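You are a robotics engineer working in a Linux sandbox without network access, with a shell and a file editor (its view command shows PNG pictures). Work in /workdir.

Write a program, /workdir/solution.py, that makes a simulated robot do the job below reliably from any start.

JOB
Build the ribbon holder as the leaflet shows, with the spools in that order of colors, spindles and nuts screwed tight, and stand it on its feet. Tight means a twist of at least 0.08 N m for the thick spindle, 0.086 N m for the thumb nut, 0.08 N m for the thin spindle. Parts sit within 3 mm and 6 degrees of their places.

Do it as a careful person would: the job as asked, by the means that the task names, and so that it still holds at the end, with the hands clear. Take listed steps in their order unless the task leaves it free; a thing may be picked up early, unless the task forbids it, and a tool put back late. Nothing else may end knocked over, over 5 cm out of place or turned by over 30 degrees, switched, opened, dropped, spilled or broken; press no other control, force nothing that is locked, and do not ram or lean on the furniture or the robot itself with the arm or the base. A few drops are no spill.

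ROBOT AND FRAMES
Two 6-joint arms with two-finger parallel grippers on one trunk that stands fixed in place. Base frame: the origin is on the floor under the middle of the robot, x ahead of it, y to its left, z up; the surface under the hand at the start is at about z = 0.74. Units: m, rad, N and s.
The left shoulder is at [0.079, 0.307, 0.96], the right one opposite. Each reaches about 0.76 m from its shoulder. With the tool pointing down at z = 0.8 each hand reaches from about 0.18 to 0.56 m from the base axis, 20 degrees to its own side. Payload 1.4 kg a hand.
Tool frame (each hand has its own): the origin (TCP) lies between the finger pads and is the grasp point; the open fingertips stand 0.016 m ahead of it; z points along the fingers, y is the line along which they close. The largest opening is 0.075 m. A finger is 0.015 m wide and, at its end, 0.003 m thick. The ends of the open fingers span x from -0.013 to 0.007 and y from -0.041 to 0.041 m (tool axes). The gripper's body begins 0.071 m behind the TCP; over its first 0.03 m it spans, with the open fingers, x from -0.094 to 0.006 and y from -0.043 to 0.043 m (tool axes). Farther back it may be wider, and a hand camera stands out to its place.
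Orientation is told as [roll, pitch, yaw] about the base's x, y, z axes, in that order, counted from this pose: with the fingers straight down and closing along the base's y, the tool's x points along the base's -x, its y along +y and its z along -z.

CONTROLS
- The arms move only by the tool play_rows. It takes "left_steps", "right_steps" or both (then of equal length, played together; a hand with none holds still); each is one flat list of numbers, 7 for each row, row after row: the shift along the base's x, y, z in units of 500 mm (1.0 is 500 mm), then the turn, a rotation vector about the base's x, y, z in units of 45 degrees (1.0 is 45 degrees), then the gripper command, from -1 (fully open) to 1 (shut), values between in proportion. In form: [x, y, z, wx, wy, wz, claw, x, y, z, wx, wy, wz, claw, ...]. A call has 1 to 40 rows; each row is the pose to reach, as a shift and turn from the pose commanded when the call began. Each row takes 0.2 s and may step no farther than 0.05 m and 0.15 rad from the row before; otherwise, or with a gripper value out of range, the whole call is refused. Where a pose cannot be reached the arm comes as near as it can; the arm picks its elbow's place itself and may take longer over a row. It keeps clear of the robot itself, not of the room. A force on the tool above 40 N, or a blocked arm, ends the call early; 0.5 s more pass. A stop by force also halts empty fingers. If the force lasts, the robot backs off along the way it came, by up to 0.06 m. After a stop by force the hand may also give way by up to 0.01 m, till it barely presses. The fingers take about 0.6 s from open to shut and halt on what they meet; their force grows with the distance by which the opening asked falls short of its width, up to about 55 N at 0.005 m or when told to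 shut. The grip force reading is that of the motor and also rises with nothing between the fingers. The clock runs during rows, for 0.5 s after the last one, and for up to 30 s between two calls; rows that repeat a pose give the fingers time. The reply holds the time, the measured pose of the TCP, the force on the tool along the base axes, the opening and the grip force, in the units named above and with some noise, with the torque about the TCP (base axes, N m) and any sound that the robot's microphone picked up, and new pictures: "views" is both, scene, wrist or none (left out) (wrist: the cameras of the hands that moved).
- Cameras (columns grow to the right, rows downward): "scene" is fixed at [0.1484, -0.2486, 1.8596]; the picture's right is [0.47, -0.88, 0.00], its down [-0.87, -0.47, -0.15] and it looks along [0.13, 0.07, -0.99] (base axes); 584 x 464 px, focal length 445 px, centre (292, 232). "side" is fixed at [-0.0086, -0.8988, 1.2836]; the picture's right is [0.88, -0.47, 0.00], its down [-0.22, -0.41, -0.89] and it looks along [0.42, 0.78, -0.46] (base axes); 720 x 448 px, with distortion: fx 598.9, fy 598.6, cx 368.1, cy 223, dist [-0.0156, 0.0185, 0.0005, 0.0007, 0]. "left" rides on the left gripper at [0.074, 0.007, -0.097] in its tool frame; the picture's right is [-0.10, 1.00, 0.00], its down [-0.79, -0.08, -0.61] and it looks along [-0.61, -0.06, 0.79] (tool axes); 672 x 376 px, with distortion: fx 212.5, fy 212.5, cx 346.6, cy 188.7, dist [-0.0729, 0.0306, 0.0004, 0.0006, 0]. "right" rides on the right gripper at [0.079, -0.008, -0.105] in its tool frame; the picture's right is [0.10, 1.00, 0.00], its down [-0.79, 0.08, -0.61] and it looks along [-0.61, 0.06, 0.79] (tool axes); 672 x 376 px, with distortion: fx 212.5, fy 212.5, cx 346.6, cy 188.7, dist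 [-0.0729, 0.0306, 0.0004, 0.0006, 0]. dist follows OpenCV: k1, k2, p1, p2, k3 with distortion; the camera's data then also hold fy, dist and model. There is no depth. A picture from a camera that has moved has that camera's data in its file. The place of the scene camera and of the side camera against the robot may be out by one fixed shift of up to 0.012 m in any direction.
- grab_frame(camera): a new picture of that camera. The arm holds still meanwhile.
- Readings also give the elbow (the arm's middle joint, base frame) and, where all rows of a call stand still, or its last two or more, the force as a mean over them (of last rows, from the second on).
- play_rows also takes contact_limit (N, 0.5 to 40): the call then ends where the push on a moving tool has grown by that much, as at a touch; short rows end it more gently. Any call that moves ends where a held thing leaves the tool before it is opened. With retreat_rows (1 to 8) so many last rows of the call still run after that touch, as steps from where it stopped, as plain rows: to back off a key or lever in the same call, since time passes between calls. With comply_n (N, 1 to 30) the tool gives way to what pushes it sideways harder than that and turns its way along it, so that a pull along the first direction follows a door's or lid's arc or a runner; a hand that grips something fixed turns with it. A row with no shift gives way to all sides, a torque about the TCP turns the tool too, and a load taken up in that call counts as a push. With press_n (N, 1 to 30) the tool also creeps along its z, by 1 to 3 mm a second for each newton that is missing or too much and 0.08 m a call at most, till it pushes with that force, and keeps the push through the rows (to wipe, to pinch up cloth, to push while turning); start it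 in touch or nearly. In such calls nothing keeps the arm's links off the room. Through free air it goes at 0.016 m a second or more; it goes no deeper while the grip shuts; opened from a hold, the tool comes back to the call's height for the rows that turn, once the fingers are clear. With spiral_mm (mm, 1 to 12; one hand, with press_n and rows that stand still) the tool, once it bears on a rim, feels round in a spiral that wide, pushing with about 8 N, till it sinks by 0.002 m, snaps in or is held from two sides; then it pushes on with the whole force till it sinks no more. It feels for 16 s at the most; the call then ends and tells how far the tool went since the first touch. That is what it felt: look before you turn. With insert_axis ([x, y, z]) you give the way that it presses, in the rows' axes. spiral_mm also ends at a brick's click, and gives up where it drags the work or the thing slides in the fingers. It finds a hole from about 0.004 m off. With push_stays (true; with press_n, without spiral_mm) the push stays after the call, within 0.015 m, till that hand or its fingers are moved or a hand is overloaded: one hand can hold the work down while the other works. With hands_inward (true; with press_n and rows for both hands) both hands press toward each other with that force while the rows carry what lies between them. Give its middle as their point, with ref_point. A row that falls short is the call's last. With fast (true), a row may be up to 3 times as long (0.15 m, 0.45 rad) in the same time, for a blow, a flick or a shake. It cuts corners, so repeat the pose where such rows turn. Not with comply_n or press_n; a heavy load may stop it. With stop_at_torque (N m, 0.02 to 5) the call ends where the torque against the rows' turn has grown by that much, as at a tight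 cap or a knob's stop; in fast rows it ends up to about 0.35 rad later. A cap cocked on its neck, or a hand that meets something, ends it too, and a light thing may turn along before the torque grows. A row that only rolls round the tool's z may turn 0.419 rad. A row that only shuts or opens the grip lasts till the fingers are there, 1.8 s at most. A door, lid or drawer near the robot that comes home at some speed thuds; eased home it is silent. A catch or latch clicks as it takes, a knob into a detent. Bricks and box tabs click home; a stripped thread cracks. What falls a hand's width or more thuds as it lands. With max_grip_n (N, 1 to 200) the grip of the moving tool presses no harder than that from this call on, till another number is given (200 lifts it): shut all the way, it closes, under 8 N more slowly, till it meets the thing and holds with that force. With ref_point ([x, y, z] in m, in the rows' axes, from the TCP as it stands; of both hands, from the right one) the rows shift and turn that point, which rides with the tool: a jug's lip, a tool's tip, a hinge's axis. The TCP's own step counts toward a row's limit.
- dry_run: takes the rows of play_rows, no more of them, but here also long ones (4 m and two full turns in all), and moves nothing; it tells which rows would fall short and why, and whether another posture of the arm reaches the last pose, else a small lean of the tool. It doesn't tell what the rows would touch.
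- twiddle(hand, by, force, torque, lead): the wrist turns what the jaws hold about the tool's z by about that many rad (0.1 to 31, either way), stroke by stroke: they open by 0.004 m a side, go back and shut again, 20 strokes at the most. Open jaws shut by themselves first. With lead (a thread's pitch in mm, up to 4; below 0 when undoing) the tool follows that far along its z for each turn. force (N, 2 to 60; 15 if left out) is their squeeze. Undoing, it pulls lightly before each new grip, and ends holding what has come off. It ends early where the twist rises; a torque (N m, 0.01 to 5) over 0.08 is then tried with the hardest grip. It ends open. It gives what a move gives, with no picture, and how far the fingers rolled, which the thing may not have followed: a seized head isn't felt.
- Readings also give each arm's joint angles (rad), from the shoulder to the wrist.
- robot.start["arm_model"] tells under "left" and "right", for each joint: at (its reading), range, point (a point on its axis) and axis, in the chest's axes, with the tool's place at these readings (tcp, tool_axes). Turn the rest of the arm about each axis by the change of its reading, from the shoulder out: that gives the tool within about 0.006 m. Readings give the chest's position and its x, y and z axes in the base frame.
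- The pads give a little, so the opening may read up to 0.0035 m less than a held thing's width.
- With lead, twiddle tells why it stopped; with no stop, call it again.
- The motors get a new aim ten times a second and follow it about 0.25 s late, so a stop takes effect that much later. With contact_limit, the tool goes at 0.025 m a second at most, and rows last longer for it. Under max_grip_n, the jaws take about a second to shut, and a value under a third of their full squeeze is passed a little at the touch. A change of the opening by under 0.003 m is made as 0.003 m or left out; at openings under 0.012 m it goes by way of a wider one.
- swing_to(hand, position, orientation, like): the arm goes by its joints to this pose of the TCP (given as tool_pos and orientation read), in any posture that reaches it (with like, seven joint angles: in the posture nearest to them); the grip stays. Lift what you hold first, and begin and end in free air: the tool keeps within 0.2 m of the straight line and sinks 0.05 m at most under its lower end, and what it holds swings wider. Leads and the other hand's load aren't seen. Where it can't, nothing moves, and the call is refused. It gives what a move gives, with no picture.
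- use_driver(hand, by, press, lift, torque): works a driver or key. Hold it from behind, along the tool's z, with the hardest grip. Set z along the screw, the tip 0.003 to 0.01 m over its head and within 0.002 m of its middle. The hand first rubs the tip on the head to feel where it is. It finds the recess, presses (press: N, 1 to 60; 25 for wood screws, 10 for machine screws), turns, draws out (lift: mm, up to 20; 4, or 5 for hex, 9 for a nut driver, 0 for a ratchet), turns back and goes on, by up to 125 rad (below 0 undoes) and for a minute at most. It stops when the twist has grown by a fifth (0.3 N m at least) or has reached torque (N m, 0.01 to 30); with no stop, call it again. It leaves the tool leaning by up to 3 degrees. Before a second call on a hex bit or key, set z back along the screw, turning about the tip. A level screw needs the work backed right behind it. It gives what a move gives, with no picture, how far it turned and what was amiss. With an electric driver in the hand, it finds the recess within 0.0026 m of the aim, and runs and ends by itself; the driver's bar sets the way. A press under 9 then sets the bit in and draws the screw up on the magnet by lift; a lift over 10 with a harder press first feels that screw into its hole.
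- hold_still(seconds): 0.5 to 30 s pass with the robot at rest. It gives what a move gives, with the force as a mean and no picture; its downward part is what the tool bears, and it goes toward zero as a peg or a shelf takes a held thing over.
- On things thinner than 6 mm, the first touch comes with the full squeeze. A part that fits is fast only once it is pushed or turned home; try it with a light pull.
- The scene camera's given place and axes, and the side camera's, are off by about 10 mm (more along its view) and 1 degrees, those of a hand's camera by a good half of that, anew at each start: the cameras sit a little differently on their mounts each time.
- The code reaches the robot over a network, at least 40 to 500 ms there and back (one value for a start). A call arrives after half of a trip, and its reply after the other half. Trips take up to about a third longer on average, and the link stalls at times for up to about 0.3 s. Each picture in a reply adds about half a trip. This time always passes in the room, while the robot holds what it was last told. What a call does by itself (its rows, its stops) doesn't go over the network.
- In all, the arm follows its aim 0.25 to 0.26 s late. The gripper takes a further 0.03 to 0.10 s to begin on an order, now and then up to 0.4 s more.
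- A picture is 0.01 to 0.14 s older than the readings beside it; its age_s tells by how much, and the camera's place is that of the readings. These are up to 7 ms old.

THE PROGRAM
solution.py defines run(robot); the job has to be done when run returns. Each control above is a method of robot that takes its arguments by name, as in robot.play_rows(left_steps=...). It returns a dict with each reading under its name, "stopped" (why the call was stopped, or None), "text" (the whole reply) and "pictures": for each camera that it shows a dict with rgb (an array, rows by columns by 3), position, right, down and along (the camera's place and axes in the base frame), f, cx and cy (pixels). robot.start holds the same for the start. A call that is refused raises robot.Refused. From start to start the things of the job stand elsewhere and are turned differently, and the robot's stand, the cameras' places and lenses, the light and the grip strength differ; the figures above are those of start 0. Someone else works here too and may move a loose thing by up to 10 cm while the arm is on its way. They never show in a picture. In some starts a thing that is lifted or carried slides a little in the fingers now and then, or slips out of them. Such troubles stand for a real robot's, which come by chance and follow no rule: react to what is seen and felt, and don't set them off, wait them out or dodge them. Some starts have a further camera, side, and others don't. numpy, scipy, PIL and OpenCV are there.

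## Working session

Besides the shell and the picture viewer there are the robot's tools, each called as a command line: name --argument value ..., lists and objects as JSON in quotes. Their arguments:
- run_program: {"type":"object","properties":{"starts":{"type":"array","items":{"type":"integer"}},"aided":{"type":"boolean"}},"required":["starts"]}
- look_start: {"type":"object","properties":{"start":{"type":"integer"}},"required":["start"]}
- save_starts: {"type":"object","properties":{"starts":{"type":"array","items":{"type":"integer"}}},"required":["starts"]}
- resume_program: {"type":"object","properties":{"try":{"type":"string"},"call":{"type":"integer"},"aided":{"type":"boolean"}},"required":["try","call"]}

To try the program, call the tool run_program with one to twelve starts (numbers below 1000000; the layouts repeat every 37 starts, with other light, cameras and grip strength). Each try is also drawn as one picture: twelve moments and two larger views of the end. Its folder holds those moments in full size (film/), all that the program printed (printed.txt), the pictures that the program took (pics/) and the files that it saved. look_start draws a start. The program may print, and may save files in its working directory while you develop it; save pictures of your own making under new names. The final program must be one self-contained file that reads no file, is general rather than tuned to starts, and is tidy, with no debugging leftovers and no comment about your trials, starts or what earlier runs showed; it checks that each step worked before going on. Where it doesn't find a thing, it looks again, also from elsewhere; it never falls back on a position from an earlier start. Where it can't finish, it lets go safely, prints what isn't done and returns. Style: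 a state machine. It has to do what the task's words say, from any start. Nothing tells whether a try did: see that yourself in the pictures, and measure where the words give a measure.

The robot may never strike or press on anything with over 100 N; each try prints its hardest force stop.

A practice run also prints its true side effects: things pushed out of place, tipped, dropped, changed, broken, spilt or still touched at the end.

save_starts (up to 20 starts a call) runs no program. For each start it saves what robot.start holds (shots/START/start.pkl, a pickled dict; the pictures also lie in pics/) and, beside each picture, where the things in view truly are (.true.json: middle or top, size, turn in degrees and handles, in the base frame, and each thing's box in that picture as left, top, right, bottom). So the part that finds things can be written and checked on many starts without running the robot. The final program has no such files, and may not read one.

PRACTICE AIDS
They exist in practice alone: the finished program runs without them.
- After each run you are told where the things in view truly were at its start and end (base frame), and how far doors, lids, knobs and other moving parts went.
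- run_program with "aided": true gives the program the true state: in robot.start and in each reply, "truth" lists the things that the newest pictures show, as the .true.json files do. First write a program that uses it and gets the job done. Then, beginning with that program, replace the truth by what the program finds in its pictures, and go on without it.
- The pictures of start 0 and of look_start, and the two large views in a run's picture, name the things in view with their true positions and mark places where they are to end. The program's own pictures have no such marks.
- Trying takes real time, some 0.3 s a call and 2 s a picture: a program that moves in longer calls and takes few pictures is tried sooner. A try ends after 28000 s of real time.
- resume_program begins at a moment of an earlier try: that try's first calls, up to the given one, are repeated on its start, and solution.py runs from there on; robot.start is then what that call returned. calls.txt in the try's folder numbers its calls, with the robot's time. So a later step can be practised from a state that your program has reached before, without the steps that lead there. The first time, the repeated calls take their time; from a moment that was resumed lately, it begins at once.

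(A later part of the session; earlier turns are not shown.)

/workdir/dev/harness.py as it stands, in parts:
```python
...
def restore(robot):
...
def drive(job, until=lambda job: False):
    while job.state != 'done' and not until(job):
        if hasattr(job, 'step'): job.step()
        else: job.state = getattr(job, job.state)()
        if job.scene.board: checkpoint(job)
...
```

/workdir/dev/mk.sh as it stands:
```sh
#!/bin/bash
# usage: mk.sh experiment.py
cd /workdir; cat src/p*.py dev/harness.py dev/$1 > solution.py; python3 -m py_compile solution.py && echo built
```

```bash
sleep 60; cat /tmp/d1.txt /tmp/d2.txt | cut -c1-230
```

```text
0 t 1166 calls 473 pics 75 cpu 49 room -0.03  drag-thr(0.40,-0.19) LLLL lead(0.52,-0.08,-107)  lead(0.37,-0.13,-107)  lead(0.52,-0.08,-107)  
1 t 395 calls 168 pics 27 cpu 11 room 0.07 R drag-thr(0.40,-0.17) LLLL FAIL take_part ['pink'] Trouble("the right hand can't get at the pink")
2 t 1334 calls 514 pics 81 cpu 53 room 0.01 R drag-thr(0.35,-0.11) LLLLLLLL lead(0.49,0.01,-98)  lead(0.38,-0.11,-97)  lead(0.48,0.01,-97)  
3 t 1295 calls 525 pics 79 cpu 58 room -0.01  drag-thr(0.35,-0.05) LLLLLLL lead(0.42,0.10,-83)  lead(0.39,-0.08,-82) R lead(0.42,0.10,-82)  
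4 t 1342 calls 547 pics 81 cpu 67 room -0.00 RR drag-thr(0.33,-0.08) LLLLLL lead(0.47,0.02,-93)  lead(0.32,-0.05,-93) R lead(0.47,0.02,-94)  
5 t 1345 calls 575 pics 81 cpu 67 room -0.03 R drag-thr(0.32,-0.07) LRLLLLL lead(0.41,0.10,-83)  lead(0.33,-0.08,-82) R lead(0.41,0.11,-82)  
6 t 1295 calls 594 pics 80 cpu 58 room 0.01 R drag-thr(0.33,-0.09) LRLLLL lead(0.41,0.11,-83)  lead(0.33,-0.09,-82) R lead(0.41,0.11,-83)  
7 t 1271 calls 576 pics 78 cpu 67 room -0.03  drag-thr(0.35,-0.09) LLLLLLL lead(0.48,0.00,-98)  lead(0.27,0.00,-97)  lead(0.47,0.08,-97)  
8 t 1053 calls 415 pics 60 cpu 43 room 0.00 R drag-thr(0.39,-0.07) LLLLLLLR lead(0.51,-0.01,-99)  FAIL place_holder ['nut 1'] Trouble('there is no place on the board at which the holder can be worked on')
9 t 1281 calls 505 pics 78 cpu 52 room -0.01  drag-thr(0.37,-0.11) RLLLLLL lead(0.49,-0.02,-98)  lead(0.38,-0.14,-97)  lead(0.49,-0.02,-97)  
10 t 1301 calls 503 pics 80 cpu 51 room -0.02 RRR drag-thr(0.39,-0.16) LLLR lead(0.54,-0.09,-107)  lead(0.40,-0.24,-106) R lead(0.54,-0.09,-106)  
11 t 1102 calls 447 pics 72 cpu 39 room -0.04 LRL lead(0.51,-0.04,-104)  lead(0.36,-0.10,-104)  lead(0.51,-0.03,-103)  
19 t 1322 calls 515 pics 80 cpu 68 room -0.01 R drag-thr(0.38,-0.16) LLLLRLL lead(0.53,-0.09,-107)  lead(0.41,-0.21,-106)  lead(0.53,-0.09,-106)  
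20 t 1294 calls 579 pics 80 cpu 62 room -0.01 R drag-thr(0.34,-0.09) LRLLLL lead(0.42,0.09,-85)  lead(0.33,-0.08,-84) R lead(0.42,0.09,-84)  
21 t 1336 calls 536 pics 81 cpu 55 room 0.07 R drag-thr(0.37,-0.12) LLLLLLL lead(0.45,0.06,-90)  lead(0.34,-0.09,-89) R lead(0.45,0.06,-89)  
22 t 1285 calls 688 pics 78 cpu 60 room -0.03  drag-thr(0.36,-0.09) LRLLLLL lead(0.49,0.00,-98)  lead(0.34,-0.07,-97)  lead(0.49,0.00,-97)  
23 t 1283 calls 508 pics 79 cpu 47 room 0.00 R drag-thr(0.37,-0.08) LLLLLL lead(0.51,-0.01,-99)  lead(0.42,-0.08,-98)  lead(0.51,-0.01,-98)  
24 t 1023 calls 512 pics 62 cpu 37 room -0.04  drag-thr(0.26,-0.03) LLRLLLLL lead(0.38,0.11,-82)  lead(0.29,-0.04,-81)  drag-nut(0.18,-0.22)  FAIL take_part ['nut 1'] Trouble('neither hand can get at the nut 1')
25 t 1314 calls 528 pics 81 cpu 49 room 0.04 RR drag-thr(0.39,-0.18) LLRLLL lead(0.54,-0.07,-107)  lead(0.42,-0.22,-106) R lead(0.54,-0.07,-106)  
26 t 1302 calls 536 pics 81 cpu 48 room 0.00 RRR drag-thr(0.34,-0.09) LLLLL lead(0.48,0.04,-92)  lead(0.37,-0.14,-91) R lead(0.46,0.04,-91)  
27 t 1134 calls 506 pics 73 cpu 45 room -0.03 LLRL lead(0.49,-0.02,-98)  lead(0.36,-0.11,-98)  lead(0.49,-0.00,-97)  
28 t 1243 calls 503 pics 79 cpu 48 room -0.01 RR drag-thr(0.36,-0.13) LRLL lead(0.49,0.01,-98)  lead(0.36,-0.11,-97) R lead(0.49,0.01,-97)  
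29 t 1271 calls 511 pics 80 cpu 54 room 0.04 R drag-thr(0.40,-0.13) LLRLL lead(0.53,-0.07,-106) R lead(0.38,-0.16,-105)  lead(0.53,-0.07,-105)  
30 t 1320 calls 530 pics 80 cpu 53 room -0.02 R drag-thr(0.36,-0.12) LLLLLLL lead(0.49,-0.00,-97)  lead(0.36,-0.11,-96)  lead(0.49,-0.00,-96)  
```

```bash
cd /workdir/dev; cat > y1.py <<'EOF'
def experiment(robot):
    drive(restore(robot))
EOF
./mk.sh y1.py; sleep 100; tail -n 7 /tmp/d1.txt /tmp/d2.txt | cut -c1-230
```

```text
built
==> /tmp/d1.txt <==
7 t 1271 calls 576 pics 78 cpu 67 room -0.03  drag-thr(0.35,-0.09) LLLLLLL lead(0.48,0.00,-98)  lead(0.27,0.00,-97)  lead(0.47,0.08,-97)  
8 t 1053 calls 415 pics 60 cpu 43 room 0.00 R drag-thr(0.39,-0.07) LLLLLLLR lead(0.51,-0.01,-99)  FAIL place_holder ['nut 1'] Trouble('there is no place on the board at which the holder can be worked on')
9 t 1281 calls 505 pics 78 cpu 52 room -0.01  drag-thr(0.37,-0.11) RLLLLLL lead(0.49,-0.02,-98)  lead(0.38,-0.14,-97)  lead(0.49,-0.02,-97)  
10 t 1301 calls 503 pics 80 cpu 51 room -0.02 RRR drag-thr(0.39,-0.16) LLLR lead(0.54,-0.09,-107)  lead(0.40,-0.24,-106) R lead(0.54,-0.09,-106)  
11 t 1102 calls 447 pics 72 cpu 39 room -0.04 LRL lead(0.51,-0.04,-104)  lead(0.36,-0.10,-104)  lead(0.51,-0.03,-103)  
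12 t 1332 calls 519 pics 80 cpu 55 room -0.04  drag-thr(0.35,-0.12) LRLLLLLL lead(0.45,0.05,-91)  lead(0.38,-0.12,-90) R lead(0.45,0.05,-90)  
13 t 1345 calls 539 pics 80 cpu 50 room 0.05  drag-thr(0.32,-0.06) LLLLLLL lead(0.45,0.06,-91)  lead(0.36,-0.09,-90) RL lead(0.45,0.05,-90)  

==> /tmp/d2.txt <==
26 t 1302 calls 536 pics 81 cpu 48 room 0.00 RRR drag-thr(0.34,-0.09) LLLLL lead(0.48,0.04,-92)  lead(0.37,-0.14,-91) R lead(0.46,0.04,-91)  
27 t 1134 calls 506 pics 73 cpu 45 room -0.03 LLRL lead(0.49,-0.02,-98)  lead(0.36,-0.11,-98)  lead(0.49,-0.00,-97)  
28 t 1243 calls 503 pics 79 cpu 48 room -0.01 RR drag-thr(0.36,-0.13) LRLL lead(0.49,0.01,-98)  lead(0.36,-0.11,-97) R lead(0.49,0.01,-97)  
29 t 1271 calls 511 pics 80 cpu 54 room 0.04 R drag-thr(0.40,-0.13) LLRLL lead(0.53,-0.07,-106) R lead(0.38,-0.16,-105)  lead(0.53,-0.07,-105)  
30 t 1320 calls 530 pics 80 cpu 53 room -0.02 R drag-thr(0.36,-0.12) LLLLLLL lead(0.49,-0.00,-97)  lead(0.36,-0.11,-96)  lead(0.49,-0.00,-96)  
31 t 1298 calls 554 pics 80 cpu 66 room 0.07 LR drag-thr(0.29,-0.04) LLLLLL lead(0.39,0.11,-83)  lead(0.35,-0.07,-82)  lead(0.39,0.11,-82)  
32 t 1152 calls 522 pics 75 cpu 49 room -0.02 RLLLR lead(0.46,0.03,-93)  lead(0.32,-0.06,-93)  lead(0.46,0.03,-93)  
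```

run_program --starts '[0,2,3,5,7,8,10,11,22,32]' --aided true

```text
start 0: the program ran to its end; ended at 514 s after 165 calls; force stops 0; side effects: ribbon thin is still touched; picture: runs/029_start0/film.png
truly, at the start (base frame, m): threaded end panel middle [0.416, -0.16, 0.755], turned -91.0 degrees; broad ribbon spool middle [0.468, -0.015, 0.765], turned -87.0 degrees; broad ribbon spool middle [0.299, -0.114, 0.765], turned -2.0 degrees; broad ribbon spool middle [0.43, 0.249, 0.765], turned 138.0 degrees; narrow ribbon spool middle [0.546, -0.08, 0.759], turned 7.0 degrees; narrow ribbon spool middle [0.244, 0.266, 0.758], turned 164.0 degrees; narrow ribbon spool middle [0.492, 0.067, 0.759], turned 159.0 degrees; narrow ribbon spool middle [0.556, 0.148, 0.759], turned 87.0 degrees; narrow ribbon spool middle [0.404, 0.118, 0.759], turned -105.0 degrees; cross rail middle [0.3, -0.518, 0.815], turned -91.0 degrees; plain end panel middle [0.431, -0.46, 0.794], turned -91.0 degrees; thick spindle middle [0.302, -0.418, 0.822], turned -91.0 degrees; thumb nut middle [0.548, -0.222, 0.757], turned 29.0 degrees; thin spindle middle [0.301, -0.468, 0.822], turned -91.0 degrees; thumb nut middle [0.495, -0.415, 0.757], turned 100.0 degrees; ribbon holder project board middle [0.431, -0.16, 0.752], turned -91.0 degrees
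truly, at the end (base frame, m): threaded end panel middle [0.42, -0.165, 0.755], turned -96.0 degrees; broad ribbon spool middle [0.468, -0.015, 0.765], turned -87.0 degrees; broad ribbon spool middle [0.299, -0.114, 0.765], turned -2.0 degrees; broad ribbon spool middle [0.43, 0.249, 0.765], turned 138.0 degrees; narrow ribbon spool middle [0.546, -0.08, 0.759], turned 7.0 degrees; narrow ribbon spool middle [0.244, 0.266, 0.758], turned 164.0 degrees; narrow ribbon spool middle [0.492, 0.067, 0.759], turned 159.0 degrees; narrow ribbon spool middle [0.556, 0.148, 0.759], turned 87.0 degrees; narrow ribbon spool middle [0.404, 0.118, 0.759], turned -105.0 degrees; cross rail middle [0.3, -0.518, 0.815], turned -91.0 degrees; plain end panel middle [0.431, -0.46, 0.794], turned -91.0 degrees; thick spindle middle [0.424, -0.205, 0.82], turned 54.0 degrees; thumb nut middle [0.548, -0.222, 0.757], turned 29.0 degrees; thin spindle middle [0.434, -0.126, 0.837], turned 110.0 degrees; thumb nut middle [0.495, -0.415, 0.757], turned 100.0 degrees; ribbon holder project board middle [0.431, -0.16, 0.752], turned -91.0 degrees
EXC Trouble("the thread of the thin didn't take")

start 2: the program ran to its end; ended at 488 s after 179 calls; force stops 0; side effects: none; picture: runs/029_start2/film.png
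truly, at the start (base frame, m): threaded end panel middle [0.485, 0.01, 0.755], turned -90.0 degrees; broad ribbon spool middle [0.563, 0.142, 0.765], turned 178.0 degrees; broad ribbon spool middle [0.31, 0.422, 0.765], turned 153.0 degrees; broad ribbon spool middle [0.441, 0.423, 0.765], turned -86.0 degrees; narrow ribbon spool middle [0.504, 0.222, 0.759], turned -145.0 degrees; narrow ribbon spool middle [0.534, 0.462, 0.756], turned 177.0 degrees; narrow ribbon spool middle [0.651, 0.234, 0.759], turned -97.0 degrees; narrow ribbon spool middle [0.41, 0.308, 0.759], turned 101.0 degrees; narrow ribbon spool middle [0.638, 0.1, 0.759], turned -169.0 degrees; cross rail middle [0.377, -0.351, 0.815], turned -90.0 degrees; plain end panel middle [0.507, -0.29, 0.794], turned -90.0 degrees; thick spindle middle [0.376, -0.251, 0.822], turned -90.0 degrees; thumb nut middle [0.447, -0.22, 0.757], turned -155.0 degrees; thin spindle middle [0.377, -0.301, 0.822], turned -90.0 degrees; thumb nut middle [0.345, 0.014, 0.757], turned 147.0 degrees; ribbon holder project board middle [0.5, 0.01, 0.752], turned -90.0 degrees
truly, at the end (base frame, m): threaded end panel middle [0.387, -0.075, 0.755], turned -90.0 degrees; broad ribbon spool middle [0.563, 0.142, 0.765], turned 178.0 degrees; broad ribbon spool middle [0.31, 0.422, 0.765], turned 153.0 degrees; broad ribbon spool middle [0.441, 0.423, 0.765], turned -86.0 degrees; narrow ribbon spool middle [0.504, 0.222, 0.759], turned -145.0 degrees; narrow ribbon spool middle [0.534, 0.462, 0.756], turned 177.0 degrees; narrow ribbon spool middle [0.651, 0.234, 0.759], turned -97.0 degrees; narrow ribbon spool middle [0.41, 0.308, 0.759], turned 101.0 degrees; narrow ribbon spool middle [0.638, 0.1, 0.759], turned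 -169.0 degrees; cross rail middle [0.377, -0.351, 0.815], turned -90.0 degrees; plain end panel middle [0.507, -0.29, 0.794], turned -90.0 degrees; thick spindle middle [0.376, -0.251, 0.822], turned -90.0 degrees; thumb nut middle [0.447, -0.22, 0.757], turned -155.0 degrees; thin spindle middle [0.377, -0.301, 0.822], turned -90.0 degrees; thumb nut middle [0.335, 0.085, 0.757], turned 162.0 degrees; ribbon holder project board middle [0.5, 0.01, 0.752], turned -90.0 degrees
EXC Trouble("the holder won't go to its place")

start 3: the program ran to its end; ended at 332 s after 108 calls; force stops 1, the hardest at 40 N; side effects: ribbon end is still touched; picture: runs/029_start3/film.png
truly, at the start (base frame, m): threaded end panel middle [0.48, 0.088, 0.755], turned -91.0 degrees; broad ribbon spool middle [0.296, 0.289, 0.763], turned -30.0 degrees; broad ribbon spool middle [0.437, 0.229, 0.765], turned -107.0 degrees; broad ribbon spool middle [0.638, 0.235, 0.765], turned 128.0 degrees; narrow ribbon spool middle [0.318, 0.127, 0.759], turned 36.0 degrees; narrow ribbon spool middle [0.39, 0.51, 0.759], turned -117.0 degrees; narrow ribbon spool middle [0.63, 0.354, 0.759], turned -14.0 degrees; narrow ribbon spool middle [0.388, 0.312, 0.759], turned 97.0 degrees; narrow ribbon spool middle [0.543, 0.279, 0.759], turned -140.0 degrees; cross rail middle [0.365, -0.271, 0.815], turned -91.0 degrees; plain end panel middle [0.496, -0.212, 0.794], turned -91.0 degrees; thick spindle middle [0.366, -0.171, 0.822], turned -91.0 degrees; thumb nut middle [0.422, -0.228, 0.757], turned -26.0 degrees; thin spindle middle [0.366, -0.221, 0.822], turned -91.0 degrees; thumb nut middle [0.291, -0.237, 0.751], turned 126.0 degrees; ribbon holder project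 board middle [0.495, 0.088, 0.752], turned -91.0 degrees
truly, at the end (base frame, m): threaded end panel middle [0.401, -0.015, 0.755], turned -113.0 degrees; broad ribbon spool middle [0.296, 0.289, 0.763], turned -30.0 degrees; broad ribbon spool middle [0.437, 0.229, 0.765], turned -107.0 degrees; broad ribbon spool middle [0.638, 0.235, 0.765], turned 128.0 degrees; narrow ribbon spool middle [0.318, 0.127, 0.759], turned 36.0 degrees; narrow ribbon spool middle [0.39, 0.51, 0.759], turned -117.0 degrees; narrow ribbon spool middle [0.63, 0.354, 0.759], turned -14.0 degrees; narrow ribbon spool middle [0.388, 0.312, 0.759], turned 97.0 degrees; narrow ribbon spool middle [0.543, 0.279, 0.759], turned -140.0 degrees; cross rail middle [0.365, -0.271, 0.815], turned -91.0 degrees; plain end panel middle [0.496, -0.212, 0.794], turned -91.0 degrees; thick spindle middle [0.366, -0.171, 0.822], turned -91.0 degrees; thumb nut middle [0.422, -0.228, 0.757], turned -26.0 degrees; thin spindle middle [0.366, -0.221, 0.822], turned -91.0 degrees; thumb nut middle [0.291, -0.237, 0.751], turned 126.0 degrees; ribbon holder project board middle [0.495, 0.088, 0.752], turned -91.0 degrees
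EXC Trouble('the right arm was stopped: stopped in row 4 (right hand): the force on the tool passed its limit at 40 N (the readings are from after the stop); the commanded pose is now the measured one')

start 5: the program ran to its end; ended at 374 s after 123 calls; force stops 1, the hardest at 40 N; side effects: ribbon end is still touched; picture: runs/029_start5/film.png
truly, at the start (base frame, m): threaded end panel middle [0.424, 0.036, 0.755], turned -91.0 degrees; broad ribbon spool middle [0.582, 0.318, 0.765], turned 103.0 degrees; broad ribbon spool middle [0.598, 0.232, 0.765], turned 59.0 degrees; broad ribbon spool middle [0.409, 0.399, 0.765], turned -106.0 degrees; narrow ribbon spool middle [0.49, 0.195, 0.759], turned -41.0 degrees; narrow ribbon spool middle [0.249, 0.169, 0.758], turned -113.0 degrees; narrow ribbon spool middle [0.374, 0.277, 0.759], turned -170.0 degrees; narrow ribbon spool middle [0.298, 0.28, 0.759], turned 15.0 degrees; narrow ribbon spool middle [0.331, 0.099, 0.759], turned 145.0 degrees; cross rail middle [0.305, -0.321, 0.815], turned -91.0 degrees; plain end panel middle [0.437, -0.265, 0.794], turned -91.0 degrees; thick spindle middle [0.308, -0.222, 0.822], turned -91.0 degrees; thumb nut middle [0.574, 0.031, 0.757], turned -55.0 degrees; thin spindle middle [0.307, -0.271, 0.822], turned -91.0 degrees; thumb nut middle [0.505, -0.043, 0.757], turned 126.0 degrees; ribbon holder project board middle [0.439, 0.035, 0.752], turned -91.0 degrees
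truly, at the end (base frame, m): threaded end panel middle [0.352, -0.042, 0.755], turned -92.0 degrees; broad ribbon spool middle [0.582, 0.318, 0.765], turned 103.0 degrees; broad ribbon spool middle [0.598, 0.232, 0.765], turned 59.0 degrees; broad ribbon spool middle [0.409, 0.399, 0.765], turned -106.0 degrees; narrow ribbon spool middle [0.49, 0.195, 0.759], turned -41.0 degrees; narrow ribbon spool middle [0.249, 0.169, 0.758], turned -113.0 degrees; narrow ribbon spool middle [0.374, 0.277, 0.759], turned -170.0 degrees; narrow ribbon spool middle [0.298, 0.28, 0.759], turned 15.0 degrees; narrow ribbon spool middle [0.466, -0.112, 0.759], turned 118.0 degrees; cross rail middle [0.305, -0.321, 0.815], turned -91.0 degrees; plain end panel middle [0.437, -0.265, 0.794], turned -91.0 degrees; thick spindle middle [0.308, -0.222, 0.822], turned -91.0 degrees; thumb nut middle [0.574, 0.031, 0.757], turned -55.0 degrees; thin spindle middle [0.307, -0.271, 0.822], turned -91.0 degrees; thumb nut middle [0.505, -0.043, 0.757], turned 126.0 degrees; ribbon holder project board middle [0.439, 0.035, 0.752], turned -91.0 degrees
EXC Trouble('the right arm was stopped: stopped in row 4 (right hand): the force on the tool passed its limit at 40 N (the readings are from after the stop); the commanded pose is now the measured one')

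start 7: the program ran to its end; ended at 936 s after 415 calls; force stops 0; side effects: ribbon rail is still touched; picture: runs/029_start7/film.png
truly, at the start (base frame, m): threaded end panel middle [0.379, 0.034, 0.755], turned -90.0 degrees; broad ribbon spool middle [0.504, 0.245, 0.765], turned -93.0 degrees; broad ribbon spool middle [0.544, 0.158, 0.765], turned -166.0 degrees; broad ribbon spool middle [0.35, 0.387, 0.765], turned 130.0 degrees; narrow ribbon spool middle [0.27, 0.063, 0.759], turned -109.0 degrees; narrow ribbon spool middle [0.446, 0.392, 0.759], turned 67.0 degrees; narrow ribbon spool middle [0.379, 0.168, 0.759], turned 155.0 degrees; narrow ribbon spool middle [0.195, 0.378, 0.756], turned 37.0 degrees; narrow ribbon spool middle [0.351, 0.252, 0.759], turned 73.0 degrees; cross rail middle [0.268, -0.326, 0.815], turned -90.0 degrees; plain end panel middle [0.398, -0.267, 0.794], turned -90.0 degrees; thick spindle middle [0.268, -0.226, 0.822], turned -90.0 degrees; thumb nut middle [0.241, -0.097, 0.757], turned 177.0 degrees; thin spindle middle [0.268, -0.276, 0.822], turned -90.0 degrees; thumb nut middle [0.469, -0.174, 0.757], turned 113.0 degrees; ribbon holder project board middle [0.394, 0.033, 0.752], turned -90.0 degrees
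truly, at the end (base frame, m): threaded end panel middle [0.312, -0.083, 0.755], turned -120.0 degrees; broad ribbon spool middle [0.504, 0.245, 0.765], turned -93.0 degrees; broad ribbon spool middle [0.544, 0.158, 0.765], turned -166.0 degrees; broad ribbon spool middle [0.35, 0.387, 0.765], turned 130.0 degrees; narrow ribbon spool middle [0.27, 0.063, 0.759], turned -109.0 degrees; narrow ribbon spool middle [0.446, 0.392, 0.759], turned 67.0 degrees; narrow ribbon spool middle [0.379, 0.168, 0.759], turned 155.0 degrees; narrow ribbon spool middle [0.195, 0.378, 0.756], turned 37.0 degrees; narrow ribbon spool middle [0.351, 0.252, 0.759], turned 73.0 degrees; cross rail middle [0.283, -0.068, 0.823], turned -45.0 degrees; plain end panel middle [0.398, -0.267, 0.794], turned -90.0 degrees; thick spindle middle [0.299, -0.122, 0.82], turned -124.0 degrees; thumb nut middle [0.451, -0.101, 0.757], turned -108.0 degrees; thin spindle middle [0.34, -0.053, 0.82], turned -62.0 degrees; thumb nut middle [0.469, -0.174, 0.757], turned 113.0 degrees; ribbon holder project board middle [0.395, 0.034, 0.752], turned -90.0 degrees
EXC Trouble("the rail didn't go into its place")

start 8: the program ran to its end; ended at 252 s after 75 calls; force stops 0; side effects: none; picture: runs/029_start8/film.png
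truly, at the start (base frame, m): threaded end panel middle [0.537, 0.069, 0.755], turned -91.0 degrees; broad ribbon spool middle [0.589, 0.364, 0.765], turned -166.0 degrees; broad ribbon spool middle [0.63, 0.057, 0.765], turned -180.0 degrees; broad ribbon spool middle [0.474, 0.214, 0.765], turned 2.0 degrees; narrow ribbon spool middle [0.676, 0.28, 0.759], turned 131.0 degrees; narrow ribbon spool middle [0.388, 0.151, 0.759], turned 87.0 degrees; narrow ribbon spool middle [0.701, 0.114, 0.759], turned 165.0 degrees; narrow ribbon spool middle [0.374, 0.371, 0.759], turned 164.0 degrees; narrow ribbon spool middle [0.449, 0.352, 0.759], turned 7.0 degrees; cross rail middle [0.422, -0.29, 0.815], turned -91.0 degrees; plain end panel middle [0.553, -0.232, 0.794], turned -91.0 degrees; thick spindle middle [0.423, -0.19, 0.822], turned -91.0 degrees; thumb nut middle [0.469, -0.379, 0.752], turned -20.0 degrees; thin spindle middle [0.422, -0.24, 0.822], turned -91.0 degrees; thumb nut middle [0.336, -0.052, 0.748], turned 17.0 degrees; ribbon holder project board middle [0.552, 0.068, 0.752], turned -91.0 degrees
truly, at the end (base frame, m): threaded end panel middle [0.537, 0.069, 0.755], turned -91.0 degrees; broad ribbon spool middle [0.589, 0.364, 0.765], turned -166.0 degrees; broad ribbon spool middle [0.63, 0.057, 0.765], turned -180.0 degrees; broad ribbon spool middle [0.474, 0.214, 0.765], turned 2.0 degrees; narrow ribbon spool middle [0.676, 0.28, 0.759], turned 131.0 degrees; narrow ribbon spool middle [0.388, 0.151, 0.759], turned 87.0 degrees; narrow ribbon spool middle [0.701, 0.114, 0.759], turned 165.0 degrees; narrow ribbon spool middle [0.374, 0.371, 0.759], turned 164.0 degrees; narrow ribbon spool middle [0.449, 0.352, 0.759], turned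 7.0 degrees; cross rail middle [0.422, -0.29, 0.815], turned -91.0 degrees; plain end panel middle [0.553, -0.232, 0.794], turned -91.0 degrees; thick spindle middle [0.423, -0.19, 0.822], turned -91.0 degrees; thumb nut middle [0.469, -0.379, 0.752], turned -20.0 degrees; thin spindle middle [0.422, -0.24, 0.822], turned -91.0 degrees; thumb nut middle [0.336, -0.052, 0.748], turned 17.0 degrees; ribbon holder project board middle [0.552, 0.068, 0.752], turned -91.0 degrees
EXC Trouble('there is no place on the board at which the holder can be worked on')

start 10: the program ran to its end; ended at 393 s after 127 calls; force stops 1, the hardest at 40 N; side effects: ribbon end is still touched; picture: runs/029_start10/film.png
truly, at the start (base frame, m): threaded end panel middle [0.507, -0.117, 0.755], turned -91.0 degrees; broad ribbon spool middle [0.649, -0.009, 0.765], turned 127.0 degrees; broad ribbon spool middle [0.413, 0.312, 0.765], turned -110.0 degrees; broad ribbon spool middle [0.568, 0.316, 0.765], turned -118.0 degrees; narrow ribbon spool middle [0.387, -0.192, 0.759], turned 87.0 degrees; narrow ribbon spool middle [0.389, 0.034, 0.759], turned -100.0 degrees; narrow ribbon spool middle [0.417, -0.06, 0.759], turned 10.0 degrees; narrow ribbon spool middle [0.646, 0.181, 0.759], turned 140.0 degrees; narrow ribbon spool middle [0.468, 0.014, 0.759], turned -167.0 degrees; cross rail middle [0.393, -0.476, 0.815], turned -91.0 degrees; plain end panel middle [0.524, -0.417, 0.794], turned -91.0 degrees; thick spindle middle [0.394, -0.376, 0.822], turned -91.0 degrees; thumb nut middle [0.369, -0.548, 0.757], turned 51.0 degrees; thin spindle middle [0.394, -0.426, 0.822], turned -91.0 degrees; thumb nut middle [0.59, -0.457, 0.757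], turned -152.0 degrees; ribbon holder project board middle [0.522, -0.117, 0.752], turned -91.0 degrees
truly, at the end (base frame, m): threaded end panel middle [0.445, -0.148, 0.755], turned -91.0 degrees; broad ribbon spool middle [0.649, -0.009, 0.765], turned 127.0 degrees; broad ribbon spool middle [0.413, 0.312, 0.765], turned -110.0 degrees; broad ribbon spool middle [0.568, 0.316, 0.765], turned -118.0 degrees; narrow ribbon spool middle [0.506, -0.284, 0.759], turned -76.0 degrees; narrow ribbon spool middle [0.389, 0.034, 0.759], turned -100.0 degrees; narrow ribbon spool middle [0.456, -0.524, 0.759], turned 88.0 degrees; narrow ribbon spool middle [0.646, 0.181, 0.759], turned 140.0 degrees; narrow ribbon spool middle [0.456, -0.373, 0.759], turned -29.0 degrees; cross rail middle [0.393, -0.476, 0.815], turned -91.0 degrees; plain end panel middle [0.524, -0.417, 0.794], turned -91.0 degrees; thick spindle middle [0.394, -0.376, 0.822], turned -91.0 degrees; thumb nut middle [0.369, -0.548, 0.757], turned 51.0 degrees; thin spindle middle [0.394, -0.426, 0.822], turned -91.0 degrees; thumb nut middle [0.59, -0.457, 0.757], turned -152.0 degrees; ribbon holder project board middle [0.522, -0.117, 0.752], turned -91.0 degrees
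EXC Trouble('the right arm was stopped: stopped in row 4 (right hand): the force on the tool passed its limit at 40 N (the readings are from after the stop); the commanded pose is now the measured one')

start 11: the program ran to its end; ended at 1388 s after 513 calls; force stops 0; side effects: ribbon nut1 is still touched; picture: runs/029_start11/film.png
truly, at the start (base frame, m): threaded end panel middle [0.417, -0.192, 0.755], turned -88.0 degrees; broad ribbon spool middle [0.498, 0.033, 0.765], turned -7.0 degrees; broad ribbon spool middle [0.311, -0.156, 0.765], turned -95.0 degrees; broad ribbon spool middle [0.548, 0.128, 0.765], turned 19.0 degrees; narrow ribbon spool middle [0.568, -0.186, 0.759], turned -153.0 degrees; narrow ribbon spool middle [0.365, -0.042, 0.759], turned 1.0 degrees; narrow ribbon spool middle [0.496, 0.211, 0.759], turned 15.0 degrees; narrow ribbon spool middle [0.259, 0.084, 0.759], turned -53.0 degrees; narrow ribbon spool middle [0.272, -0.014, 0.759], turned -34.0 degrees; cross rail middle [0.322, -0.557, 0.815], turned -88.0 degrees; plain end panel middle [0.45, -0.491, 0.794], turned -88.0 degrees; thick spindle middle [0.318, -0.457, 0.822], turned -88.0 degrees; thumb nut middle [0.415, -0.545, 0.757], turned 79.0 degrees; thin spindle middle [0.32, -0.507, 0.822], turned -88.0 degrees; thumb nut middle [0.286, -0.355, 0.757], turned -173.0 degrees; ribbon holder project board middle [0.432, -0.192, 0.752], turned -88.0 degrees
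truly, at the end (base frame, m): threaded end panel middle [0.343, -0.101, 0.764], turned -179.0 degrees; broad ribbon spool middle [0.303, -0.109, 0.787], turned -172.0 degrees; broad ribbon spool middle [0.303, -0.108, 0.82], turned 54.0 degrees; broad ribbon spool middle [0.303, -0.107, 0.853], turned 123.0 degrees; narrow ribbon spool middle [0.384, -0.108, 0.781], turned 101.0 degrees; narrow ribbon spool middle [0.383, -0.108, 0.801], turned -106.0 degrees; narrow ribbon spool middle [0.383, -0.107, 0.821], turned 60.0 degrees; narrow ribbon spool middle [0.383, -0.107, 0.841], turned -122.0 degrees; narrow ribbon spool middle [0.383, -0.105, 0.861], turned -169.0 degrees; cross rail middle [0.343, -0.069, 0.821], turned -105.0 degrees; plain end panel middle [0.344, -0.096, 0.88], turned 1.0 degrees; thick spindle middle [0.303, -0.107, 0.829], turned -41.0 degrees; thumb nut middle [0.415, -0.545, 0.757], turned 79.0 degrees; thin spindle middle [0.383, -0.106, 0.829], turned -99.0 degrees; thumb nut middle [0.384, -0.104, 0.9], turned 74.0 degrees; ribbon holder project board middle [0.432, -0.192, 0.752], turned -88.0 degrees
EXC Trouble('the holder is not to be seen')

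start 22: the program ran to its end; ended at 435 s after 159 calls; force stops 1, the hardest at 40 N; side effects: ribbon end is still touched; picture: runs/029_start22/film.png
truly, at the start (base frame, m): threaded end panel middle [0.425, 0.045, 0.755], turned -90.0 degrees; broad ribbon spool middle [0.55, 0.162, 0.765], turned -148.0 degrees; broad ribbon spool middle [0.503, 0.421, 0.765], turned -144.0 degrees; broad ribbon spool middle [0.334, 0.44, 0.765], turned -174.0 degrees; narrow ribbon spool middle [0.37, 0.348, 0.759], turned 155.0 degrees; narrow ribbon spool middle [0.233, 0.226, 0.755], turned -22.0 degrees; narrow ribbon spool middle [0.542, 0.251, 0.759], turned 57.0 degrees; narrow ribbon spool middle [0.238, 0.477, 0.756], turned -109.0 degrees; narrow ribbon spool middle [0.276, 0.048, 0.759], turned 77.0 degrees; cross rail middle [0.315, -0.315, 0.815], turned -90.0 degrees; plain end panel middle [0.445, -0.255, 0.794], turned -90.0 degrees; thick spindle middle [0.315, -0.215, 0.822], turned -90.0 degrees; thumb nut middle [0.378, -0.334, 0.757], turned 56.0 degrees; thin spindle middle [0.315, -0.265, 0.822], turned -90.0 degrees; thumb nut middle [0.261, -0.184, 0.757], turned -143.0 degrees; ribbon holder project board middle [0.44, 0.045, 0.752], turned -90.0 degrees
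truly, at the end (base frame, m): threaded end panel middle [0.387, -0.054, 0.755], turned -88.0 degrees; broad ribbon spool middle [0.55, 0.162, 0.765], turned -148.0 degrees; broad ribbon spool middle [0.503, 0.421, 0.765], turned -144.0 degrees; broad ribbon spool middle [0.334, 0.44, 0.765], turned -174.0 degrees; narrow ribbon spool middle [0.37, 0.348, 0.759], turned 155.0 degrees; narrow ribbon spool middle [0.233, 0.226, 0.755], turned -22.0 degrees; narrow ribbon spool middle [0.542, 0.251, 0.759], turned 57.0 degrees; narrow ribbon spool middle [0.238, 0.477, 0.756], turned -109.0 degrees; narrow ribbon spool middle [0.276, 0.048, 0.759], turned 77.0 degrees; cross rail middle [0.315, -0.315, 0.815], turned -90.0 degrees; plain end panel middle [0.445, -0.255, 0.794], turned -90.0 degrees; thick spindle middle [0.315, -0.215, 0.822], turned -90.0 degrees; thumb nut middle [0.378, -0.334, 0.757], turned 56.0 degrees; thin spindle middle [0.315, -0.265, 0.822], turned -90.0 degrees; thumb nut middle [0.261, -0.184, 0.757], turned -143.0 degrees; ribbon holder project board middle [0.44, 0.045, 0.752], turned -90.0 degrees
EXC Trouble('the right arm was stopped: stopped in row 4 (right hand): the force on the tool passed its limit at 40 N (the readings are from after the stop); the commanded pose is now the measured one')

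start 32: the program ran to its end; ended at 748 s after 268 calls; force stops 0; side effects: none; picture: runs/029_start32/film.png
truly, at the start (base frame, m): threaded end panel middle [0.366, -0.224, 0.755], turned -93.0 degrees; broad ribbon spool middle [0.273, -0.15, 0.765], turned -84.0 degrees; broad ribbon spool middle [0.533, 0.096, 0.765], turned 50.0 degrees; broad ribbon spool middle [0.478, 0.191, 0.765], turned 35.0 degrees; narrow ribbon spool middle [0.347, -0.003, 0.759], turned 152.0 degrees; narrow ribbon spool middle [0.195, 0.028, 0.756], turned -94.0 degrees; narrow ribbon spool middle [0.302, 0.203, 0.759], turned 106.0 degrees; narrow ribbon spool middle [0.493, -0.023, 0.759], turned -93.0 degrees; narrow ribbon spool middle [0.24, -0.054, 0.759], turned -98.0 degrees; cross rail middle [0.236, -0.578, 0.815], turned -93.0 degrees; plain end panel middle [0.369, -0.525, 0.794], turned -93.0 degrees; thick spindle middle [0.241, -0.478, 0.822], turned -93.0 degrees; thumb nut middle [0.305, -0.544, 0.757], turned -154.0 degrees; thin spindle middle [0.239, -0.528, 0.822], turned -93.0 degrees; thumb nut middle [0.469, -0.136, 0.757], turned 70.0 degrees; ribbon holder project board middle [0.381, -0.225, 0.752], turned -93.0 degrees
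truly, at the end (base frame, m): threaded end panel middle [0.364, -0.232, 0.755], turned -90.0 degrees; broad ribbon spool middle [0.273, -0.15, 0.765], turned -84.0 degrees; broad ribbon spool middle [0.533, 0.096, 0.765], turned 50.0 degrees; broad ribbon spool middle [0.478, 0.191, 0.765], turned 35.0 degrees; narrow ribbon spool middle [0.28, 0.019, 0.759], turned 153.0 degrees; narrow ribbon spool middle [0.195, 0.028, 0.756], turned -94.0 degrees; narrow ribbon spool middle [0.302, 0.203, 0.759], turned 106.0 degrees; narrow ribbon spool middle [0.493, -0.023, 0.759], turned -93.0 degrees; narrow ribbon spool middle [0.24, -0.054, 0.759], turned -98.0 degrees; cross rail middle [0.334, -0.232, 0.813], turned -30.0 degrees; plain end panel middle [0.369, -0.525, 0.794], turned -93.0 degrees; thick spindle middle [0.372, -0.272, 0.82], turned 35.0 degrees; thumb nut middle [0.305, -0.544, 0.757], turned -154.0 degrees; thin spindle middle [0.372, -0.192, 0.82], turned -7.0 degrees; thumb nut middle [0.469, -0.136, 0.757], turned 70.0 degrees; ribbon holder project board middle [0.382, -0.225, 0.752], turned -93.0 degrees
EXC Trouble('the fingers missed the pink')
```

```bash
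cd /workdir/runs; tail -n 8 /tmp/d1.txt | grep -E "^1[4-7]" | cut -c1-200; tail -n 5 /tmp/d2.txt | cut -c1-200; echo; echo ---- 11; grep -n "NEXT" 029_start11/notes.txt | tail -n 12 | cut -c1-100; awk '/NEXT place_holder \[.plain/{f=1} f' 029_start11/notes.txt | cut -c1-250 | head -n 70
```

```text
14 t 1344 calls 522 pics 79 cpu 52 room -0.02  drag-thr(0.38,-0.09) LLLLLLL lead(0.47,0.03,-96)  lead(0.41,-0.12,-95) L lead(0.47,0.03,-96)  
15 t 1309 calls 546 pics 79 cpu 64 room -0.00  drag-thr(0.33,-0.08) LLLLLLLR lead(0.46,0.06,-91)  lead(0.31,-0.05,-90)  lead(0.46,0.06,-90)  
16 t 1198 calls 518 pics 76 cpu 48 room -0.04  drag-thr(0.34,-0.11) LLLRL lead(0.49,-0.02,-100)  lead(0.36,-0.11,-100)  lead(0.49,-0.02,-99)  
17 t 1272 calls 520 pics 78 cpu 56 room -0.01  drag-thr(0.33,-0.09) LLRLLL lead(0.48,-0.01,-95)  lead(0.36,-0.12,-95) L lead(0.48,0.00,-95)  
33 t 1300 calls 500 pics 79 cpu 59 room -0.04  drag-thr(0.42,-0.21) LLLLRLL lead(0.55,-0.15,-114)  lead(0.42,-0.24,-113) R lead(0.55,-0.15,-113)  
34 t 1245 calls 509 pics 79 cpu 50 room -0.04 R drag-thr(0.38,-0.17) LLLRL lead(0.53,-0.08,-108)  lead(0.38,-0.15,-107) R lead(0.53,-0.08,-107)  
35 t 1297 calls 506 pics 80 cpu 52 room -0.03 RR drag-thr(0.40,-0.21) LLLRL lead(0.54,-0.09,-107)  lead(0.42,-0.22,-106) R lead(0.54,-0.09,-106)  
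36 t 1394 calls 532 pics 82 cpu 65 room 0.01 RR drag-thr(0.33,-0.08) LLLLLLLL lead(0.45,0.06,-90)  lead(0.36,-0.11,-90)  lead(0.45,0.06,-90)  
55 t 871 calls 367 pics 53 cpu 40 room 0.07  drag-thr(0.31,-0.06) LLLLLLL FAIL place_holder ['plain panel'] Trouble('the holder is out of reach')

---- 11
238:=== call 407 time 1099.2 cpu 80 NEXT place_holder ['green']
239:=== call 407 time 1099.2 cpu 80 NEXT take_part ['green']
245:=== call 427 time 1156.6 cpu 83 NEXT slip_on ['green']
251:=== call 435 time 1181.9 cpu 84 NEXT check_part ['green']
255:=== call 438 time 1187.9 cpu 85 NEXT place_holder ['plain panel']
261:=== call 453 time 1228.8 cpu 88 NEXT take_panel ['plain panel']
264:=== call 461 time 1252.1 cpu 89 NEXT lay_on ['plain panel']
281:=== call 477 time 1291.9 cpu 92 NEXT check_part ['plain panel']
285:=== call 482 time 1306.9 cpu 94 NEXT place_holder ['nut 1']
291:=== call 498 time 1342.0 cpu 95 NEXT take_part ['nut 1']
294:=== call 504 time 1358.0 cpu 95 NEXT start_thread ['nut 1']
299:=== call 509 time 1382.1 cpu 96 NEXT try_thread ['nut 1']
=== call 438 time 1187.9 cpu 85 NEXT place_holder ['plain panel']
  [440] locate r threaded panel True [ 393.1 -202.2  759.3] yaw -4.5 tilt [-0.2  0.4] 0.72/274 TRUE [ 408 -201  755] y-94.0 t0
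  [444] grip r threaded panel t 1204.8 [ 394.5 -243.1  883.2] yaw -169.4 tilt [-0.2  0.7] roll -3.2 aim-p [ 0.9  0.4 -0.5] open 4.2 F [-1.5  0.9  1. ] Mz 0.0
  [449] let go t 1218.3 [453.2   4.8 881.6] yaw 101.0 tilt [-0.8  0.8] roll 109.8 aim-p [ 3.7  2.9 -0.1] open 30.2 F [-3.  -2.7 -1.2] Mz -0.01
  [450] led to [498.1   7.8 759.3] yaw -94.5 tilt [0. 0.] guess [490.7   2.2 759.3] yaw -94.0 tilt [0. 0.]
  [453] locate r threaded panel True [490.1  -0.2 758.4] yaw -93.9 tilt [0.7 0.4] 0.59/156 TRUE [502   6 755] y177.0 t0
=== call 453 time 1228.8 cpu 88 NEXT take_panel ['plain panel']
  [455] locate r plain panel True [ 436.7 -492.3  791.4] yaw -3.3 tilt [  2.6 -88.9] 0.79/149 TRUE [ 450 -491  794] y-88.0 t90
  [460] grip r plain panel t 1250.1 [ 430.7 -489.2  827.1] yaw 91.7 tilt [-0.1  1.4] roll 54.1 aim-p [ 0.5 -0.3  0.4] open 11.8 F [-1.5  1.1  0.4] Mz 0.0
=== call 461 time 1252.1 cpu 89 NEXT lay_on ['plain panel']
vantage [-0.4266  0.6907  0.8818  0.9629  0.0614  0.88  ] [ 20.9 191.2 187.7]
  [465] locate l threaded panel True [490.6  -0.2 757.8] yaw -94.1 tilt [-0.1  0.7] 0.73/276 TRUE [502   6 755] y177.0 t0
   [467] SAYS ['taken']
  [467] watch [493.3  -3.  923.3] yaw -94.1 tilt [0.4 1.6] held [-3.2  5.  33.7] 0.91/140 threaded  [502   6 755] y177.0 t0 | plain end [502   3 921] y-3.0 t179
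misses [[1.0, -3.0, 17.7], [1.0, -3.0, 19.1]]
   [469] SAYS ['taken']
  [469] watch [492.2  -0.9 902.9] yaw -93.9 tilt [-0.2  0.7] held [-3.2  4.6 32.9] 0.91/155 threaded  [502   6 755] y177.0 t0 | plain end [502   6 901] y-3.0 t180
misses [[-0.0, -0.9, -1.9], [-0.1, -1.2, -1.9]]
   [471] SAYS ['taken']
  [471] watch [491.5  -0.  902.3] yaw -93.9 tilt [-0.3  0.6] held [-3.   4.6 33.3] 0.91/156 threaded  [502   6 755] y177.0 t0 | plain end [501   6 900] y-3.0 t180
misses [[-0.8, 0.0, -2.5], [-0.8, -0.3, -2.6]]
  [472] felt in [  0.2   0.1 -10.2]
   [474] SAYS ['taken']
  [474] watch [493.6   0.7 873.8] yaw -93.7 tilt [0.7 0.7] held [-2.8  6.  33.3] 0.90/150 threaded  [502   6 755] y177.0 t0 | plain end [503   7 872] y-3.0 t179
down [493.6   0.7 873.8] yaw -93.7 tilt [0.7 0.7] [491.9   0.  873.8] yaw -94.1 tilt [-0.1  0.7]
  [476] let go t 1289.7 [487.9 -32.1 868.7] yaw 175.9 tilt [-88.9   6.5] roll 90.8 aim-p [ 0.5 -0.2 -1.4] open 21.6 F [-0.7  0.2  0. ] Mz 0.01
=== call 477 time 1291.9 cpu 92 NEXT check_part ['plain panel']
  [482] locate r threaded panel True [491.6   0.3 757. ] yaw -93.9 tilt [0.6 0.3] 0.57/49 TRUE [502   6 755] y177.0 t0
  [482] height plain panel 2.1 0.70/123
GAP plain panel 0.002140058684866947
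=== call 482 time 1306.9 cpu 94 NEXT place_holder ['nut 1']
  [484] locate r threaded panel True [493.3   0.7 756.2] yaw -94.7 tilt [-0.8  0.9] 0.71/179 TRUE [502   6 755] y177.0 t0
  [488] grip r threaded panel t 1319.5 [451.8  -5.4 892.2] yaw -139.9 tilt [  8.8 -10.3] roll -5.5 aim-p [-0.1 -0.3  0.6] open 3.9 F [ 0.9  0.1 -0.2] Mz -0.03
  [494] let go t 1333.7 [297.4 -96.9 896.7] yaw -139.8 tilt [ 10.2 -11.2] roll -2.4 aim-p [ 1.9 -0.1 -7.2] open 30.0 F [-0.4 -0.3  0.6] Mz -0.01
  [495] led to [343.3 -89.3 756.2] yaw -94.7 tilt [0. 0.] guess [333.5 -94.7 756.2] yaw -94.7 tilt [0. 0.]
  [498] locate r threaded panel True [332.  -91.8 759.3] yaw -91.9 tilt [-0.9  0. ] 0.65/192 TRUE [344 -91 755] y179.0 t0
=== call 498 time 1342.0 cpu 95 NEXT take_part ['nut 1']
  [501] locate r nut 1 True [ 271.7 -353.8  764.9] yaw -0.0 tilt [ 0. -0.] 1.00/42 TRUE [ 286 -355  757] y-173.0 t0
  [503] grip r nut 1 t 1356.0 [ 268.8 -355.2  771.5] yaw -149.9 tilt [-0.1 -0.2] roll -40.1 aim-p [ 0.1  0.1 -0.8] open 26.6 F [-0.4  0.2 -0.2] Mz 0.0
=== call 504 time 1358.0 cpu 95 NEXT start_thread ['nut 1']
  [506] gauge nut 1 [-4.   0.3  6.1] axis [-0.0028  0.0001 -1.    ] 0.93/30 0.93/28
  [506] locate r threaded panel True [333.5 -91.4 760.2] yaw -91.6 tilt [-0.1 -0.2] 0.75/110 TRUE [344 -91 755] y179.0 t0
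  [507] settled [-0.4 -0.5 -1.3] [-0.2  0.3  0. ]
  [509] stroke False t 1382.1 [371.2 -98.2 902.4] yaw 96.5 tilt [-0.7  0.5] roll 107.8 aim-p [ 1.   2.  -7.8] open 26.6 F [2.1 1.7 6.3] Mz 0.04
=== call 509 time 1382.1 cpu 96 NEXT try_thread ['nut 1']
   [513] SAYS ['taken']
Traceback (most recent call last):
  File "solution.py", line 2351, in run
    try: experiment(Recorder(robot))
         ~~~~~~~~~~^^^^^^^^^^^^^^^^^
  File "solution.py", line 2355, in experiment
    drive(restore(robot))
    ~~~~~^^^^^^^^^^^^^^^^
  File "solution.py", line 2348, in drive
    else: job.state = getattr(job, job.state)()
                      ~~~~~~~~~~~~~~~~~~~~~~~^^
  File "solution.py", line 2074, in try_thread
    if self.eyes.lift_of_holder(self.holder, SEATS[self.part.name], arm.look()) < risen / 2:
       ~~~~~~~~~~~~~~~~~~~~~~~~^^^^^^^^^^^^^^^^^^^^^^^^^^^^^^^^^^^^^^^^^^^^^^^^
  File "solution.py", line 2319, in new
    out = old(s, *a, **k); fn(s, out, *a, **k); return out
  File "solution.py", line 1659, in lift_of_holder
    raise Trouble("the holder is not to be seen")
<run_path>.Trouble: the holder is not to be seen
```

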